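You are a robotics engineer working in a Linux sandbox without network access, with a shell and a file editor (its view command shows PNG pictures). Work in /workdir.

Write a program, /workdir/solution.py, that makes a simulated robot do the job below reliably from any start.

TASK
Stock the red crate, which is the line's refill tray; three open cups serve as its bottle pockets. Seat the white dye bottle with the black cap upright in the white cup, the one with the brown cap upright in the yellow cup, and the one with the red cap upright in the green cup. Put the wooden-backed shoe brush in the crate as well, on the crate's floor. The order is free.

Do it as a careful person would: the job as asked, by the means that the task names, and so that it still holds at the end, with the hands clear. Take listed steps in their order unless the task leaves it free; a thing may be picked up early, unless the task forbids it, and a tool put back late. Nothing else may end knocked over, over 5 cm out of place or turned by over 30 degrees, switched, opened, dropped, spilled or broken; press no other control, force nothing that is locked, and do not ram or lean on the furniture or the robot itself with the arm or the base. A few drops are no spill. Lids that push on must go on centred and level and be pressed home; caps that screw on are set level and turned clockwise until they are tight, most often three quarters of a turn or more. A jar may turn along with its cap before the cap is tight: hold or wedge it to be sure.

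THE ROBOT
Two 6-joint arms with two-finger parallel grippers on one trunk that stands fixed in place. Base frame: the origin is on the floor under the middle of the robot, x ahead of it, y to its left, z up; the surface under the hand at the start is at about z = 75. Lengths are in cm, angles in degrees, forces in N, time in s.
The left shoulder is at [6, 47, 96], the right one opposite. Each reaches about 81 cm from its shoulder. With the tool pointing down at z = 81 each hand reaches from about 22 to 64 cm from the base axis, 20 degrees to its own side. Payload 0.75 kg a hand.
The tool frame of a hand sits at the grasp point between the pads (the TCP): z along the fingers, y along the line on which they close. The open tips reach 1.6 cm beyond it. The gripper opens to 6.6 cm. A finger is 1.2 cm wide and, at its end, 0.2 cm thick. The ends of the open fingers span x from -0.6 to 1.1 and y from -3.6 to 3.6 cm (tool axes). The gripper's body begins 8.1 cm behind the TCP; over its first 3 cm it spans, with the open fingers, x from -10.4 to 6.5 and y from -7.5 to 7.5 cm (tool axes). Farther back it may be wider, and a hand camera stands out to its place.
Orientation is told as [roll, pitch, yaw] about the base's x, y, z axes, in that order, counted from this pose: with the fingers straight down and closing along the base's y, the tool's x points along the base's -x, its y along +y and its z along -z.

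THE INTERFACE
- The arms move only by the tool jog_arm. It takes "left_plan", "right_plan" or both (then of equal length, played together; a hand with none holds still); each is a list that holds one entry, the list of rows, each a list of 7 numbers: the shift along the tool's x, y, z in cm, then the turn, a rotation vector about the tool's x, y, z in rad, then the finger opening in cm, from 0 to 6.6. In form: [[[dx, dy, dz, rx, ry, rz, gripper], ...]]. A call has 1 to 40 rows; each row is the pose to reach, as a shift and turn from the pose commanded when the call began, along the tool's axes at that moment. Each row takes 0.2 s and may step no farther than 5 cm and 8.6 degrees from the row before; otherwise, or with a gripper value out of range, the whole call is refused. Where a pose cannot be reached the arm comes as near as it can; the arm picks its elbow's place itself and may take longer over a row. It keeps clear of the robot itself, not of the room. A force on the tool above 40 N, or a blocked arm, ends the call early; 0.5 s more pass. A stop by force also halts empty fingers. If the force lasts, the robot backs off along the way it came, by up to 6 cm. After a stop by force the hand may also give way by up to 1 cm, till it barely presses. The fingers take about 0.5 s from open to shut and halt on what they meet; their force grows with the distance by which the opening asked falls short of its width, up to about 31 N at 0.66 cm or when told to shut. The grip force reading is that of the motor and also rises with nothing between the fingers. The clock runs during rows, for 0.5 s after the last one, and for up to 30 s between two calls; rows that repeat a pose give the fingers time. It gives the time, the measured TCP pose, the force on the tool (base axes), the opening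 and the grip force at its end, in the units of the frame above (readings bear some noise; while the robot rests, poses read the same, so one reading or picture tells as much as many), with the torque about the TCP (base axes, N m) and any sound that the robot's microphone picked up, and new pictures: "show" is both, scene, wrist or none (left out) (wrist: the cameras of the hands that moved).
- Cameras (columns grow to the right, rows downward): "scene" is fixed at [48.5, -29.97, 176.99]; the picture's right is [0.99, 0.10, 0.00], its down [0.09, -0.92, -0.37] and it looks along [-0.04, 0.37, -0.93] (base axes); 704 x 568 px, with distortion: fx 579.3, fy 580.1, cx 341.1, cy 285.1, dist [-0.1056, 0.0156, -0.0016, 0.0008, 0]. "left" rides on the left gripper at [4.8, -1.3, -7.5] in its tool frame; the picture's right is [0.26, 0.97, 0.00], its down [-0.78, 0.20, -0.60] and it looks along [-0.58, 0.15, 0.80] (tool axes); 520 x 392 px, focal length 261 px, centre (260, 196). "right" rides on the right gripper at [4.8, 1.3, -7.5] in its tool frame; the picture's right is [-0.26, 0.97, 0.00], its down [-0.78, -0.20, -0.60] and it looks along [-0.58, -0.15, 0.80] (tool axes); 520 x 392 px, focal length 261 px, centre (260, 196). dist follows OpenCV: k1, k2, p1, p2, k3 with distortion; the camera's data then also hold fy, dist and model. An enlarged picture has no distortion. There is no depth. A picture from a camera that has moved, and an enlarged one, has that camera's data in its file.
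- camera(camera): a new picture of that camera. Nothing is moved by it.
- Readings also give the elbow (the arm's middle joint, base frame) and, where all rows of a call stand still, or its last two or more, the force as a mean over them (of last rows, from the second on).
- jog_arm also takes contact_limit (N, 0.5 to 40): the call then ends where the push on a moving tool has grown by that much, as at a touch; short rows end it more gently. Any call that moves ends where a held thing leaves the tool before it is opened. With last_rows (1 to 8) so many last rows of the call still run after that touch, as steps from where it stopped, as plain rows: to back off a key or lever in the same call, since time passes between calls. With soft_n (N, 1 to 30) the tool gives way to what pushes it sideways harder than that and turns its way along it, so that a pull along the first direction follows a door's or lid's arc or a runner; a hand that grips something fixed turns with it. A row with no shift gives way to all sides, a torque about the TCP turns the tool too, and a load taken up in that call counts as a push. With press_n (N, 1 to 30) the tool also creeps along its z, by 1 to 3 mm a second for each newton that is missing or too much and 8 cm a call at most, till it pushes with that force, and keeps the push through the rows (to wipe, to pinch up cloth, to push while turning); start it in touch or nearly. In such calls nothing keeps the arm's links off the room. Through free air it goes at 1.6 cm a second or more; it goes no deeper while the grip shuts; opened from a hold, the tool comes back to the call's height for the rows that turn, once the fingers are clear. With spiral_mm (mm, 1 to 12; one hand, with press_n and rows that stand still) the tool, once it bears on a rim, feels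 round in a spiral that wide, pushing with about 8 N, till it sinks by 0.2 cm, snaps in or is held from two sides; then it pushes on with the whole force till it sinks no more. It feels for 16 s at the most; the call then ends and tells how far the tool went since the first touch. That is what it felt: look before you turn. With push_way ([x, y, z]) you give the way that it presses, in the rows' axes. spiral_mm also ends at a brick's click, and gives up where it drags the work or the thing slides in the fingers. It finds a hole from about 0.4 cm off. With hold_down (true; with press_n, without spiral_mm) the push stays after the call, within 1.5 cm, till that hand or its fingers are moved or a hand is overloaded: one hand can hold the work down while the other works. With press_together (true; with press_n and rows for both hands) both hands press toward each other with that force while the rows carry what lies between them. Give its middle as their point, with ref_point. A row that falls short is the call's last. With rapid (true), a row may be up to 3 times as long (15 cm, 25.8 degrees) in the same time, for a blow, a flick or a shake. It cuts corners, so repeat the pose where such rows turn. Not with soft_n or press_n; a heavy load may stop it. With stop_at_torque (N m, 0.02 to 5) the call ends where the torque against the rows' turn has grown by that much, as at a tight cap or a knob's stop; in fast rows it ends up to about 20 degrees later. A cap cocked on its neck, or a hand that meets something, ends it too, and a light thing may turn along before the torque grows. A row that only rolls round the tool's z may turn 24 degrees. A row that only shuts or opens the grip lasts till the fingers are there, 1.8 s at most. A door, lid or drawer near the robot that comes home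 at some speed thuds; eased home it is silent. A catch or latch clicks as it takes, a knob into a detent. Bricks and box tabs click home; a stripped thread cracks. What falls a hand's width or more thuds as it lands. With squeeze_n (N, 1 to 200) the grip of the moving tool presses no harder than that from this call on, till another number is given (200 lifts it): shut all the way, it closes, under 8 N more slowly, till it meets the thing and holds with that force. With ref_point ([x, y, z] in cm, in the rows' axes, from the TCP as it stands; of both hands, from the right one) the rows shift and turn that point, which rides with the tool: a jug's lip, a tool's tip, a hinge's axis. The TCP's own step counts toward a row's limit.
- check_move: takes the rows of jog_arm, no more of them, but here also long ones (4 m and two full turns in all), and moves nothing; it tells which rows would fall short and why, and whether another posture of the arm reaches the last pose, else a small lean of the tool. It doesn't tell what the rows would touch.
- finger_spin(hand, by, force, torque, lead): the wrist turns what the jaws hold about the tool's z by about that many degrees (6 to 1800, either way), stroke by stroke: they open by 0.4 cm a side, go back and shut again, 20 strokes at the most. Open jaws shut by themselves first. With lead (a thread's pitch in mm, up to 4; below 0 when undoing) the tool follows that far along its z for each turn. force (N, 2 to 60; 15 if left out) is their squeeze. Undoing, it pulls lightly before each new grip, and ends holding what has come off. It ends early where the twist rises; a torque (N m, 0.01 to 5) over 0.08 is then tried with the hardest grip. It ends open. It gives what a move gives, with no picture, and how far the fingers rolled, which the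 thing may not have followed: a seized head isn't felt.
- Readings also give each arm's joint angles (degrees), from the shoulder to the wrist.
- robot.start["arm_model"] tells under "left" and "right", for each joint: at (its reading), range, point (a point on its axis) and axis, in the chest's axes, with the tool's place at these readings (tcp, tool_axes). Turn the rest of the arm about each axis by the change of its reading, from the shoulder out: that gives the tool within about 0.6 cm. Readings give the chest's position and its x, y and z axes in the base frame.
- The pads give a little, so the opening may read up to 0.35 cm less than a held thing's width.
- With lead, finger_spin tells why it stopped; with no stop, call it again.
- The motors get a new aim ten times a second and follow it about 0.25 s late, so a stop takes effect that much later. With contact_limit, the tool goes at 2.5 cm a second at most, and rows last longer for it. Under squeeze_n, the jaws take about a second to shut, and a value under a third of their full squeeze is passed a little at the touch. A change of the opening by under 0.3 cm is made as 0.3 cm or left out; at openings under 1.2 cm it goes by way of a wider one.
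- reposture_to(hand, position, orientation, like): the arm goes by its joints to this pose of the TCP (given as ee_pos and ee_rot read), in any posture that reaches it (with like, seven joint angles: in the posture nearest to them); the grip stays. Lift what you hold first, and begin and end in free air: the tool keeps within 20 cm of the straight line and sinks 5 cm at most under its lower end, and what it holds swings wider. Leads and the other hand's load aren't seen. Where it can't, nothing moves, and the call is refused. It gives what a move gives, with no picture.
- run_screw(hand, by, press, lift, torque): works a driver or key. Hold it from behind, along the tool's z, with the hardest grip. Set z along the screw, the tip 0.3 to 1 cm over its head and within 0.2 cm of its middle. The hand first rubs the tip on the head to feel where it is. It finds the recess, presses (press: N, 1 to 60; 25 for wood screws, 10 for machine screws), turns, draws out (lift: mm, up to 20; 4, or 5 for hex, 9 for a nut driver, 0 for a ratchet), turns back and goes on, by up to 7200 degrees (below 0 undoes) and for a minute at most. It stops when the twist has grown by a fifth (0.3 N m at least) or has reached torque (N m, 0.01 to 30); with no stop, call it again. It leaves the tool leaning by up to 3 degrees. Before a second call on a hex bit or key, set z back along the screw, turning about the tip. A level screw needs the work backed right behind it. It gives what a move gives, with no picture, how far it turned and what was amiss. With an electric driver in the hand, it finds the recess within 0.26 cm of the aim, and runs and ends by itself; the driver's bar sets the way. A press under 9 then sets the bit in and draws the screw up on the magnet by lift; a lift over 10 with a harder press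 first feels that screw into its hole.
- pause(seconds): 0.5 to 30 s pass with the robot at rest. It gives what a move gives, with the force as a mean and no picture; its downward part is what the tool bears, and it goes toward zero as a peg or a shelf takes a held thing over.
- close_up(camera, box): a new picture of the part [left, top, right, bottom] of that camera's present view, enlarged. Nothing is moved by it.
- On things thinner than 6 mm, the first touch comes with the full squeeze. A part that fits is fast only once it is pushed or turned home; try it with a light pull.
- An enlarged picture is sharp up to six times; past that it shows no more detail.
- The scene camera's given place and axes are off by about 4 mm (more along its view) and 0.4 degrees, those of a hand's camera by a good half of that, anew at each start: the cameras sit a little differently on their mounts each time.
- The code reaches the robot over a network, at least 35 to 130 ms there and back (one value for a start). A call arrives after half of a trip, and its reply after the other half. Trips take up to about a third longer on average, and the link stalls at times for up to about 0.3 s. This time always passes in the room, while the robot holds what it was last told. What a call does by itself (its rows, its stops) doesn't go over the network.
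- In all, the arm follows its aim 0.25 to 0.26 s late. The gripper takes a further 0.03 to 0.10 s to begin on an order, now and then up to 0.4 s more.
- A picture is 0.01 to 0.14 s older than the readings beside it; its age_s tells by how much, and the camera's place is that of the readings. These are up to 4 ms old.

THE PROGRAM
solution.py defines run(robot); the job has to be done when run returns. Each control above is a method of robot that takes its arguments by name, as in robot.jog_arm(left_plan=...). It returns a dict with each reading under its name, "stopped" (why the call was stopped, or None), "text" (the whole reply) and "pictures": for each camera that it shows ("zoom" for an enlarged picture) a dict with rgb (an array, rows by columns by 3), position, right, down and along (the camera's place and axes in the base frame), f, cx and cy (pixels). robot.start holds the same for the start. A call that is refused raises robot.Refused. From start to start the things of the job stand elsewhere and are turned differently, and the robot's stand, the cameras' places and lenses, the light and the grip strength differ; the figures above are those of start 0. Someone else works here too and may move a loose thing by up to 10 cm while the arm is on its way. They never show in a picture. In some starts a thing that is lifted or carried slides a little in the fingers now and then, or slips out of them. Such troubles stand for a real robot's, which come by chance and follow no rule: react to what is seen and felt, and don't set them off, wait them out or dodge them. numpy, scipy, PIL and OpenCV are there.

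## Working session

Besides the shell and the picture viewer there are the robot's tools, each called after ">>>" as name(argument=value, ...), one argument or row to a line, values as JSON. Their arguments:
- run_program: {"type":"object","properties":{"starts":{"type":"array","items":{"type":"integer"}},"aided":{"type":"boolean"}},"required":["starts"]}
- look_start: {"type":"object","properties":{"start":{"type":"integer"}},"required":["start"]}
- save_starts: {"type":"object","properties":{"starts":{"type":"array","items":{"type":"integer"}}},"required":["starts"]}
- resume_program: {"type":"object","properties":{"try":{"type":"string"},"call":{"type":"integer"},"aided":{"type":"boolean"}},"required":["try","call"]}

Start 0 reads:
clock: 0.0
left_ee_pos: [25.93, 13.0, 110.99]
left_ee_rot: [0.5, 0.4, 0.0]
left_contact_force: [-0.6, -0.1, -0.6]
left_wrist_torque: [0.0, -0.01, 0.03]
left_gripper_width: 6.61
left_grip_force: 0.0
left_joint angles: [59.6, 8.5, 0.0, 69.6, 0.1, 102.6, 59.5]
left_elbow: [11.22, 38.11, 124.8]
right_ee_pos: [32.49, -14.04, 103.64]
right_ee_rot: [-0.5, 0.4, 0.0]
right_contact_force: [-0.3, -0.6, 0.3]
right_wrist_torque: [0.04, -0.04, -0.01]
right_gripper_width: 6.61
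right_grip_force: 0.0
right_joint angles: [51.2, 13.0, 0.0, 77.6, 0.0, 90.1, 51.1]
right_elbow: [13.91, -37.2, 123.9]
chest position: [-0.01, 0.0, 96.01]
chest axes: [[1.0, 0.0, 0.0], [0.0, 1.0, 0.0], [0.0, 0.0, 1.0]]
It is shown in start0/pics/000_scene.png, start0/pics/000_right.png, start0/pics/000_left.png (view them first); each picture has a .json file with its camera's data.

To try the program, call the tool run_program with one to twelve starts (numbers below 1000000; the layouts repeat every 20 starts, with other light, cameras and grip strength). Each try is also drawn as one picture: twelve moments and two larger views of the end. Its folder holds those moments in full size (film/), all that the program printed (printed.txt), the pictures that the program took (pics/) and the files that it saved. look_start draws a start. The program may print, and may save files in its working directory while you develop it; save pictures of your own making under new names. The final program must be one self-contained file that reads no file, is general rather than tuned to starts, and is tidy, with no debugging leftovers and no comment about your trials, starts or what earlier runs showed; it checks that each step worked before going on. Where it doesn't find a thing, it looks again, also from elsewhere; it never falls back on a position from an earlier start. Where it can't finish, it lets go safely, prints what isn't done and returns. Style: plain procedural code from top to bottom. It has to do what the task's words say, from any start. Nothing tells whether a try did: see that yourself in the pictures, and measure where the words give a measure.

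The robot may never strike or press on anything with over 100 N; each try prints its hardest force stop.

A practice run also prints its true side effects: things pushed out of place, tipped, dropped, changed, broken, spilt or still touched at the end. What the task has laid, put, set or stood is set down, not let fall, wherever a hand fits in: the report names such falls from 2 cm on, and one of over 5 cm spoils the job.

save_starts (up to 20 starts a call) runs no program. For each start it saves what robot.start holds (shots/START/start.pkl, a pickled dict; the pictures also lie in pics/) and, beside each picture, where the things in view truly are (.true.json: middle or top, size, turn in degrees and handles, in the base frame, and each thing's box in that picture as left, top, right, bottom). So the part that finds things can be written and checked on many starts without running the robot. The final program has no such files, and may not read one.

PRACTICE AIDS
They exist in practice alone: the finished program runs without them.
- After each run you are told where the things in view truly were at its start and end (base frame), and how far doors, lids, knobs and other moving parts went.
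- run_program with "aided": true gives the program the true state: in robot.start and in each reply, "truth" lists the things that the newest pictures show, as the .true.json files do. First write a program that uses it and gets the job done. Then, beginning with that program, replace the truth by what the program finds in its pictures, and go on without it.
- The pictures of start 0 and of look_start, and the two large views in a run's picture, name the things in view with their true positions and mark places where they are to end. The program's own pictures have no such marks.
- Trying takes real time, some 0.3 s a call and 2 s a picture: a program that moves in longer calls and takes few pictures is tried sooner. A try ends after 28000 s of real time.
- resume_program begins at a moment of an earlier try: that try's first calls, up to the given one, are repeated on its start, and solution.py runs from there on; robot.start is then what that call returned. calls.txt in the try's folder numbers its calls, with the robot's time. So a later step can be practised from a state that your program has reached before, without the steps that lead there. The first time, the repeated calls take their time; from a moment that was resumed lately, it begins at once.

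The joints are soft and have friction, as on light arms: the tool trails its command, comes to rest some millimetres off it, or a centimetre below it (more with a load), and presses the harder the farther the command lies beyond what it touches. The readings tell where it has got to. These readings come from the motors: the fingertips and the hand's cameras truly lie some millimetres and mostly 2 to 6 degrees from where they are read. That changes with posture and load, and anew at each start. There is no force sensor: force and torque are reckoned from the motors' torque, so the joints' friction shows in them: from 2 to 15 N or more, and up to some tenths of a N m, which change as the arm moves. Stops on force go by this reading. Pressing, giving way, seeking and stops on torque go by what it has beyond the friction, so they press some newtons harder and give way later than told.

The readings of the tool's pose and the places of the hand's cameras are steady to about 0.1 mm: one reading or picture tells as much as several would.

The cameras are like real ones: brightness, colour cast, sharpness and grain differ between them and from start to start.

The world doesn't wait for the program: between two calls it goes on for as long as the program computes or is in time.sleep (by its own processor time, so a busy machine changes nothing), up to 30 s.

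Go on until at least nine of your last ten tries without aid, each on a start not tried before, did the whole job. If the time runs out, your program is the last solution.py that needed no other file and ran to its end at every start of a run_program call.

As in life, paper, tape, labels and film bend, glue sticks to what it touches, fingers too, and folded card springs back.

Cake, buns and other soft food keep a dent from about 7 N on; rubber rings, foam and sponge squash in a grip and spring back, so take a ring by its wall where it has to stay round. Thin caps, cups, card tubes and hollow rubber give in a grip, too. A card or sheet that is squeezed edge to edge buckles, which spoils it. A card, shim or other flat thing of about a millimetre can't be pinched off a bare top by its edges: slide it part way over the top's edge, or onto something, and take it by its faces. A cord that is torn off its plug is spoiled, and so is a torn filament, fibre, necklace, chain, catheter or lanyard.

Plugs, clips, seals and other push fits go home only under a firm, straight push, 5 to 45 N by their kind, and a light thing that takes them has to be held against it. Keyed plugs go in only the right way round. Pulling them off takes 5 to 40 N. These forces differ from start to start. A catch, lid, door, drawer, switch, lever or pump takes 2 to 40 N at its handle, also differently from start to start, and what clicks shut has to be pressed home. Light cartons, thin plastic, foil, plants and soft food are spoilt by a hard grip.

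```bash
cd /workdir; ls -laR . | head -50; cat start0/pics/*.json; nproc; python3 -V; python3 -c "import cv2, scipy, numpy; print(cv2.__version__, scipy.__version__, numpy.__version__)"; pip list 2>/dev/null
```

```text
.:
total 16
drwxr-xr-x  4 agent agent 4096 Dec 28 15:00 .
drwxr-xr-x 22 root  root  4096 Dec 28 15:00 ..
drwxr-xr-x  2 agent agent 4096 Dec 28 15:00 pics
drwxr-xr-x  3 agent agent 4096 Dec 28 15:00 start0

./pics:
total 8
drwxr-xr-x 2 agent agent 4096 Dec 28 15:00 .
drwxr-xr-x 4 agent agent 4096 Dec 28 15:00 ..

./start0:
total 12
drwxr-xr-x 3 agent agent 4096 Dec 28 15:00 .
drwxr-xr-x 4 agent agent 4096 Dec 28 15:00 ..
drwxr-xr-x 2 agent agent 4096 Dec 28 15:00 pics

./start0/pics:
total 1060
drwxr-xr-x 2 agent agent   4096 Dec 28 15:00 .
drwxr-xr-x 3 agent agent   4096 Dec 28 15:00 ..
-rw-r--r-- 1 agent agent    196 Jan  1  1970 000_left.json
-rw-r--r-- 1 agent agent 257859 Jan  1  1970 000_left.png
-rw-r--r-- 1 agent agent    199 Jan  1  1970 000_right.json
-rw-r--r-- 1 agent agent 273703 Jan  1  1970 000_right.png
-rw-r--r-- 1 agent agent    273 Jan  1  1970 000_scene.json
-rw-r--r-- 1 agent agent 530208 Jan  1  1970 000_scene.png
{"position": [21.24, 11.68, 118.48], "right": [-0.2544, 0.9671, 0.0124], "down": [0.7808, 0.1978, 0.5926], "along": [0.5706, 0.1604, -0.8054], "f": 261.0, "cx": 260.0, "cy": 196.0, "age_s": 0.021}{"position": [27.83, -12.68, 111.16], "right": [0.2564, 0.9665, -0.0103], "down": [0.7808, -0.2008, 0.5917], "along": [0.5698, -0.1597, -0.8061], "f": 261.0, "cx": 260.0, "cy": 196.0, "age_s": 0.022}{"position": [48.5, -29.97, 176.99], "right": [0.9948, 0.1015, 0.0], "down": [0.0942, -0.923, -0.3731], "along": [-0.0379, 0.3712, -0.9278], "f": 579.3, "cx": 341.1, "cy": 285.1, "fy": 580.1, "dist": [-0.1056, 0.0156, -0.0016, 0.0008, 0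], "model": "radial", "age_s": 0.071}2
Python 3.13.15
4.12.0 1.16.1 2.3.5
```

View /workdir/start0/pics/000_scene.png

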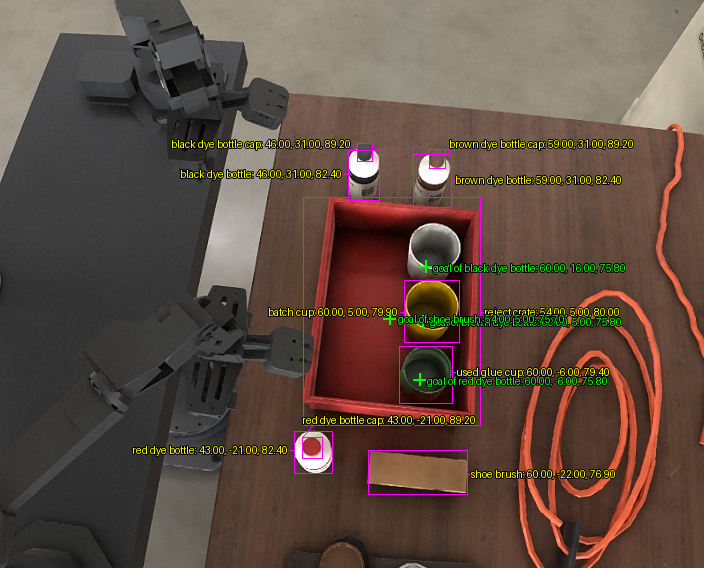

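View /workdir/start0/pics/000_right.png

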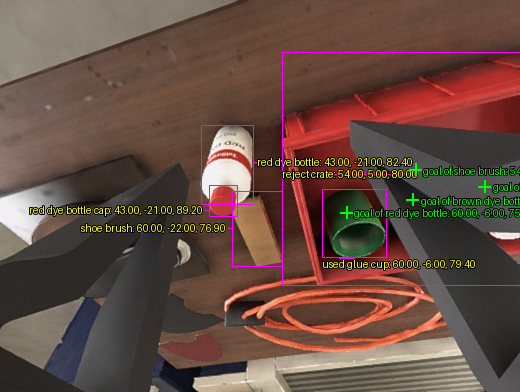

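View /workdir/start0/pics/000_left.png

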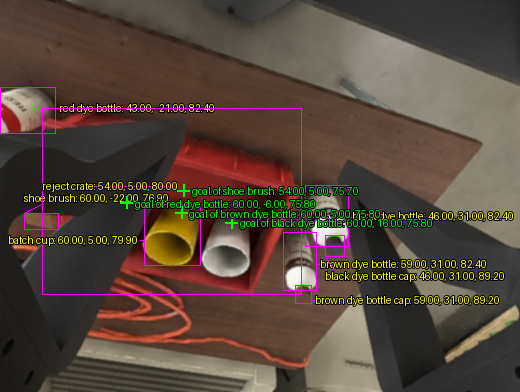

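>>> save_starts(
  starts=[0,1,2,3,4,5,6,7,8,9,10,11,12,13,14,15,16,17,18,19],
)

```text
shots/0: start.pkl, pics/000_scene.true.json, pics/000_right.true.json, pics/000_left.true.json
shots/1: start.pkl, pics/000_scene.true.json, pics/000_right.true.json, pics/000_left.true.json
shots/2: start.pkl, pics/000_scene.true.json, pics/000_right.true.json, pics/000_left.true.json
shots/3: start.pkl, pics/000_scene.true.json, pics/000_right.true.json, pics/000_left.true.json
shots/4: start.pkl, pics/000_scene.true.json, pics/000_right.true.json, pics/000_left.true.json
shots/5: start.pkl, pics/000_scene.true.json, pics/000_right.true.json, pics/000_left.true.json
shots/6: start.pkl, pics/000_scene.true.json, pics/000_right.true.json, pics/000_left.true.json
shots/7: start.pkl, pics/000_scene.true.json, pics/000_right.true.json, pics/000_left.true.json
shots/8: start.pkl, pics/000_scene.true.json, pics/000_right.true.json, pics/000_left.true.json
shots/9: start.pkl, pics/000_scene.true.json, pics/000_right.true.json, pics/000_left.true.json
shots/10: start.pkl, pics/000_scene.true.json, pics/000_right.true.json, pics/000_left.true.json
shots/11: start.pkl, pics/000_scene.true.json, pics/000_right.true.json, pics/000_left.true.json
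shots/12: start.pkl, pics/000_scene.true.json, pics/000_right.true.json, pics/000_left.true.json
shots/13: start.pkl, pics/000_scene.true.json, pics/000_right.true.json, pics/000_left.true.json
shots/14: start.pkl, pics/000_scene.true.json, pics/000_right.true.json, pics/000_left.true.json
shots/15: start.pkl, pics/000_scene.true.json, pics/000_right.true.json, pics/000_left.true.json
shots/16: start.pkl, pics/000_scene.true.json, pics/000_right.true.json, pics/000_left.true.json
shots/17: start.pkl, pics/000_scene.true.json, pics/000_right.true.json, pics/000_left.true.json
shots/18: start.pkl, pics/000_scene.true.json, pics/000_right.true.json, pics/000_left.true.json
shots/19: start.pkl, pics/000_scene.true.json, pics/000_right.true.json, pics/000_left.true.json
```

```bash
cd /workdir; ls -R shots/0; cat shots/0/pics/000_scene.true.json; echo; python3 -c "
import pickle
s=pickle.load(open('shots/0/start.pkl','rb'))
for k,v in s.items():
    if k=='pictures':
        for c,p in v.items(): print(c,{kk:(vv if kk!='rgb' else vv.shape) for kk,vv in p.items()})
    else: print(k,repr(v))
"
```

```text
shots/0:
pics
start.pkl

shots/0/pics:
000_left.json
000_left.png
000_left.true.json
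000_right.json
000_right.png
000_right.true.json
000_scene.json
000_scene.png
000_scene.true.json
{"time_s": 0.0, "things": [{"name": "black dye bottle", "centre": [46.0, 31.0, 82.4], "size": [5.6, 5.5, 14.8], "yaw": -90.0, "tilt": 0, "foot_top_z": [75.0, 89.8], "box": [348, 150, 379, 200]}, {"name": "mix cup", "top": [60.0, 16.0, 75.8], "size": [5.6, 5.6], "yaw": -90.0}, {"name": "brown dye bottle", "centre": [59.0, 31.0, 82.4], "size": [5.6, 5.5, 14.8], "yaw": -90.0, "tilt": 0, "foot_top_z": [75.0, 89.8], "box": [413, 154, 451, 207]}, {"name": "mixed cup", "top": [60.0, 5.0, 75.8], "size": [5.6, 5.6], "yaw": -90.0}, {"name": "red dye bottle", "centre": [43.0, -21.0, 82.4], "size": [5.6, 5.5, 14.8], "yaw": -90.0, "tilt": 0, "foot_top_z": [75.0, 89.8], "box": [294, 431, 332, 473]}, {"name": "dirty cup", "top": [60.0, -6.0, 75.8], "size": [5.5, 5.5], "yaw": -90.0}, {"name": "shoe brush", "centre": [60.0, -22.0, 76.9], "size": [16.0, 5.2, 3.8], "yaw": 0.0, "tilt": 0, "foot_top_z": [75.0, 78.8], "box": [368, 450, 467, 494]}, {"name": "reject crate", "centre": [54.0, 5.0, 80.0], "size": [36.0, 26.0, 10.0], "yaw": -90.0, "tilt": 0, "foot_top_z": [75.0, 85.0], "box": [303, 197, 480, 425]}, {"name": "red dye bottle cap", "centre": [43.0, -21.0, 89.2], "size": [2.8, 2.7, 1.9], "yaw": -90.0, "tilt": 0, "foot_top_z": [88.2, 90.1], "box": [302, 437, 322, 458]}, {"name": "black dye bottle cap", "centre": [46.0, 31.0, 89.2], "size": [2.8, 2.7, 1.9], "yaw": -90.0, "tilt": 0, "foot_top_z": [88.2, 90.1], "box": [357, 143, 372, 161]}, {"name": "used glue cup", "centre": [60.0, -6.0, 79.4], "size": [8.0, 8.0, 8.0], "yaw": -90.0, "tilt": 0, "foot_top_z": [75.4, 83.4], "box": [399, 346, 452, 403]}, {"name": "batch cup", "centre": [60.0, 5.0, 79.9], "size": [9.0, 8.8, 9.0], "yaw": -90.0, "tilt":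 0, "foot_top_z": [75.4, 84.4], "box": [404, 280, 459, 342]}, {"name": "brown dye bottle cap", "centre": [59.0, 31.0, 89.2], "size": [2.8, 2.7, 1.9], "yaw": -90.0, "tilt": 0, "foot_top_z": [88.2, 90.1], "box": [429, 149, 445, 168]}]}
stopped None
text 'clock: 0.0\nleft_ee_pos: [25.93, 13.0, 110.99]\nleft_ee_rot: [0.5, 0.4, 0.0]\nleft_contact_force: [-0.6, -0.1, -0.6]\nleft_wrist_torque: [0.0, -0.01, 0.03]\nleft_gripper_width: 6.61\nleft_grip_force: 0.0\nleft_joint angles: [59.6, 8.5, 0.0, 69.6, 0.1, 102.6, 59.5]\nleft_elbow: [11.22, 38.11, 124.8]\nright_ee_pos: [32.49, -14.04, 103.64]\nright_ee_rot: [-0.5, 0.4, 0.0]\nright_contact_force: [-0.3, -0.6, 0.3]\nright_wrist_torque: [0.04, -0.04, -0.01]\nright_gripper_width: 6.61\nright_grip_force: 0.0\nright_joint angles: [51.2, 13.0, 0.0, 77.6, 0.0, 90.1, 51.1]\nright_elbow: [13.91, -37.2, 123.9]\nchest position: [-0.01, 0.0, 96.01]\nchest axes: [[1.0, 0.0, 0.0], [0.0, 1.0, 0.0], [0.0, 0.0, 1.0]]'
clock 0.0
left_ee_pos [25.93, 13.0, 110.99]
left_ee_rot [0.5, 0.4, 0.0]
left_contact_force [-0.6, -0.1, -0.6]
left_wrist_torque [0.0, -0.01, 0.03]
left_gripper_width 6.61
left_grip_force 0.0
left_joint angles [59.6, 8.5, 0.0, 69.6, 0.1, 102.6, 59.5]
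left_elbow [11.22, 38.11, 124.8]
right_ee_pos [32.49, -14.04, 103.64]
right_ee_rot [-0.5, 0.4, 0.0]
right_contact_force [-0.3, -0.6, 0.3]
right_wrist_torque [0.04, -0.04, -0.01]
right_gripper_width 6.61
right_grip_force 0.0
right_joint angles [51.2, 13.0, 0.0, 77.6, 0.0, 90.1, 51.1]
right_elbow [13.91, -37.2, 123.9]
chest position [-0.01, 0.0, 96.01]
chest axes [[1.0, 0.0, 0.0], [0.0, 1.0, 0.0], [0.0, 0.0, 1.0]]
scene {'position': array([ 48.5 , -29.97, 176.99]), 'right': array([0.9948, 0.1015, 0.    ]), 'down': array([ 0.0942, -0.923 , -0.3731]), 'along': array([-0.0379,  0.3712, -0.9278]), 'f': 579.3, 'cx': 341.1, 'cy': 285.1, 'fy': 580.1, 'dist': array([-0.1056,  0.0156, -0.0016,  0.0008,  0.    ]), 'model': 'radial', 'age_s': 0.071, 'rgb': (568, 704, 3)}
right {'position': array([ 27.83, -12.68, 111.16]), 'right': array([ 0.2564,  0.9665, -0.0103]), 'down': array([ 0.7808, -0.2008,  0.5917]), 'along': array([ 0.5698, -0.1597, -0.8061]), 'f': 261.0, 'cx': 260.0, 'cy': 196.0, 'age_s': 0.022, 'rgb': (392, 520, 3)}
left {'position': array([ 21.24,  11.68, 118.48]), 'right': array([-0.2544,  0.9671,  0.0124]), 'down': array([0.7808, 0.1978, 0.5926]), 'along': array([ 0.5706,  0.1604, -0.8054]), 'f': 261.0, 'cx': 260.0, 'cy': 196.0, 'age_s': 0.021, 'rgb': (392, 520, 3)}
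arm_model {'left': {'at': [59.57, 8.48, 0.0, 69.63, 0.1, 102.58, 59.5], 'range': [[-175.0, 175.0], [-104.0, 70.0], [0.0, 0.0], [2.0, 178.0], [-175.0, 175.0], [-105.0, 126.0], [-175.0, 175.0]], 'point': [[6.0, 47.0, -4.81], [6.0, 47.0, 0.0], [6.0, 47.0, 0.0], [11.22, 38.11, 28.79], [21.13, 21.23, 32.92], [26.09, 12.79, 34.98], [26.01, 12.89, 24.5]], 'axis': [[0.0, 0.0, -1.0], [0.8623, 0.5064, 0.0], [0.0, 0.0, 0.0], [0.8623, 0.5064, 0.0], [-0.4956, 0.8438, -0.206], [0.8625, 0.5061, -0.0018], [0.0077, -0.0095, 0.9999]], 'slides': [False, False, False, False, False, False, False], 'tcp': [25.94, 12.98, 15.0], 'tool_axes': [[-1.0, 0.0009, 0.0069], [0.0009, 1.0, 0.0095], [-0.0069, 0.0095, -0.9999]]}, 'right': {'at': [51.2, 12.96, 0.0, 77.61, 0.02, 90.14, 51.15], 'range': [[-175.0, 175.0], [-104.0, 70.0], [0.0, 0.0], [2.0, 178.0], [-175.0, 175.0], [-105.0, 126.0], [-175.0, 175.0]], 'point': [[6.0, -47.0, -4.8], [6.0, -47.0, 0.0], [6.0, -47.0, 0.0], [13.85, -37.23, 27.9], [26.38, -21.65, 27.7], [32.65, -13.85, 27.6], [32.56, -13.95, 17.13]], 'axis': [[0.0, 0.0, 1.0], [-0.7794, 0.6266, 0.0], [0.0, 0.0, 0.0], [-0.7794, 0.6266, 0.0], [0.6265, 0.7793, -0.0099], [-0.7794, 0.6266, 0.0004], [-0.0081, -0.0094, -0.9999]], 'slides': [False, False, False, False, False, False, False], 'tcp': [32.49, -14.04, 7.63], 'tool_axes': [[-1.0, -0.0002, 0.0073], [-0.0002, 1.0, -0.0094], [-0.0073, -0.0094, -0.9999]]}}
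```

```bash
cd /workdir; mkdir -p my; python3 -c "
import pickle,cv2,numpy as np
for g in range(5):
    ims=[]
    for i in range(4*g,4*g+4):
        s=pickle.load(open(f'shots/{i}/start.pkl','rb'))
        im=s['pictures']['scene']['rgb'][:,:,::-1].copy()
        print(i,im.shape)
        im=cv2.resize(im,(704,568))
        cv2.putText(im,str(i),(10,30),0,1,(0,255,255),2)
        ims.append(im)
    cv2.imwrite(f'my/scene{g}.png',np.vstack([np.hstack(ims[:2]),np.hstack(ims[2:])]))
"
```

```text
0 (568, 704, 3)
1 (568, 704, 3)
2 (568, 704, 3)
3 (568, 704, 3)
4 (568, 704, 3)
5 (568, 704, 3)
6 (568, 704, 3)
7 (568, 704, 3)
8 (568, 704, 3)
9 (568, 704, 3)
10 (568, 704, 3)
11 (568, 704, 3)
12 (568, 704, 3)
13 (568, 704, 3)
14 (568, 704, 3)
15 (568, 704, 3)
16 (568, 704, 3)
17 (568, 704, 3)
18 (568, 704, 3)
19 (568, 704, 3)
```

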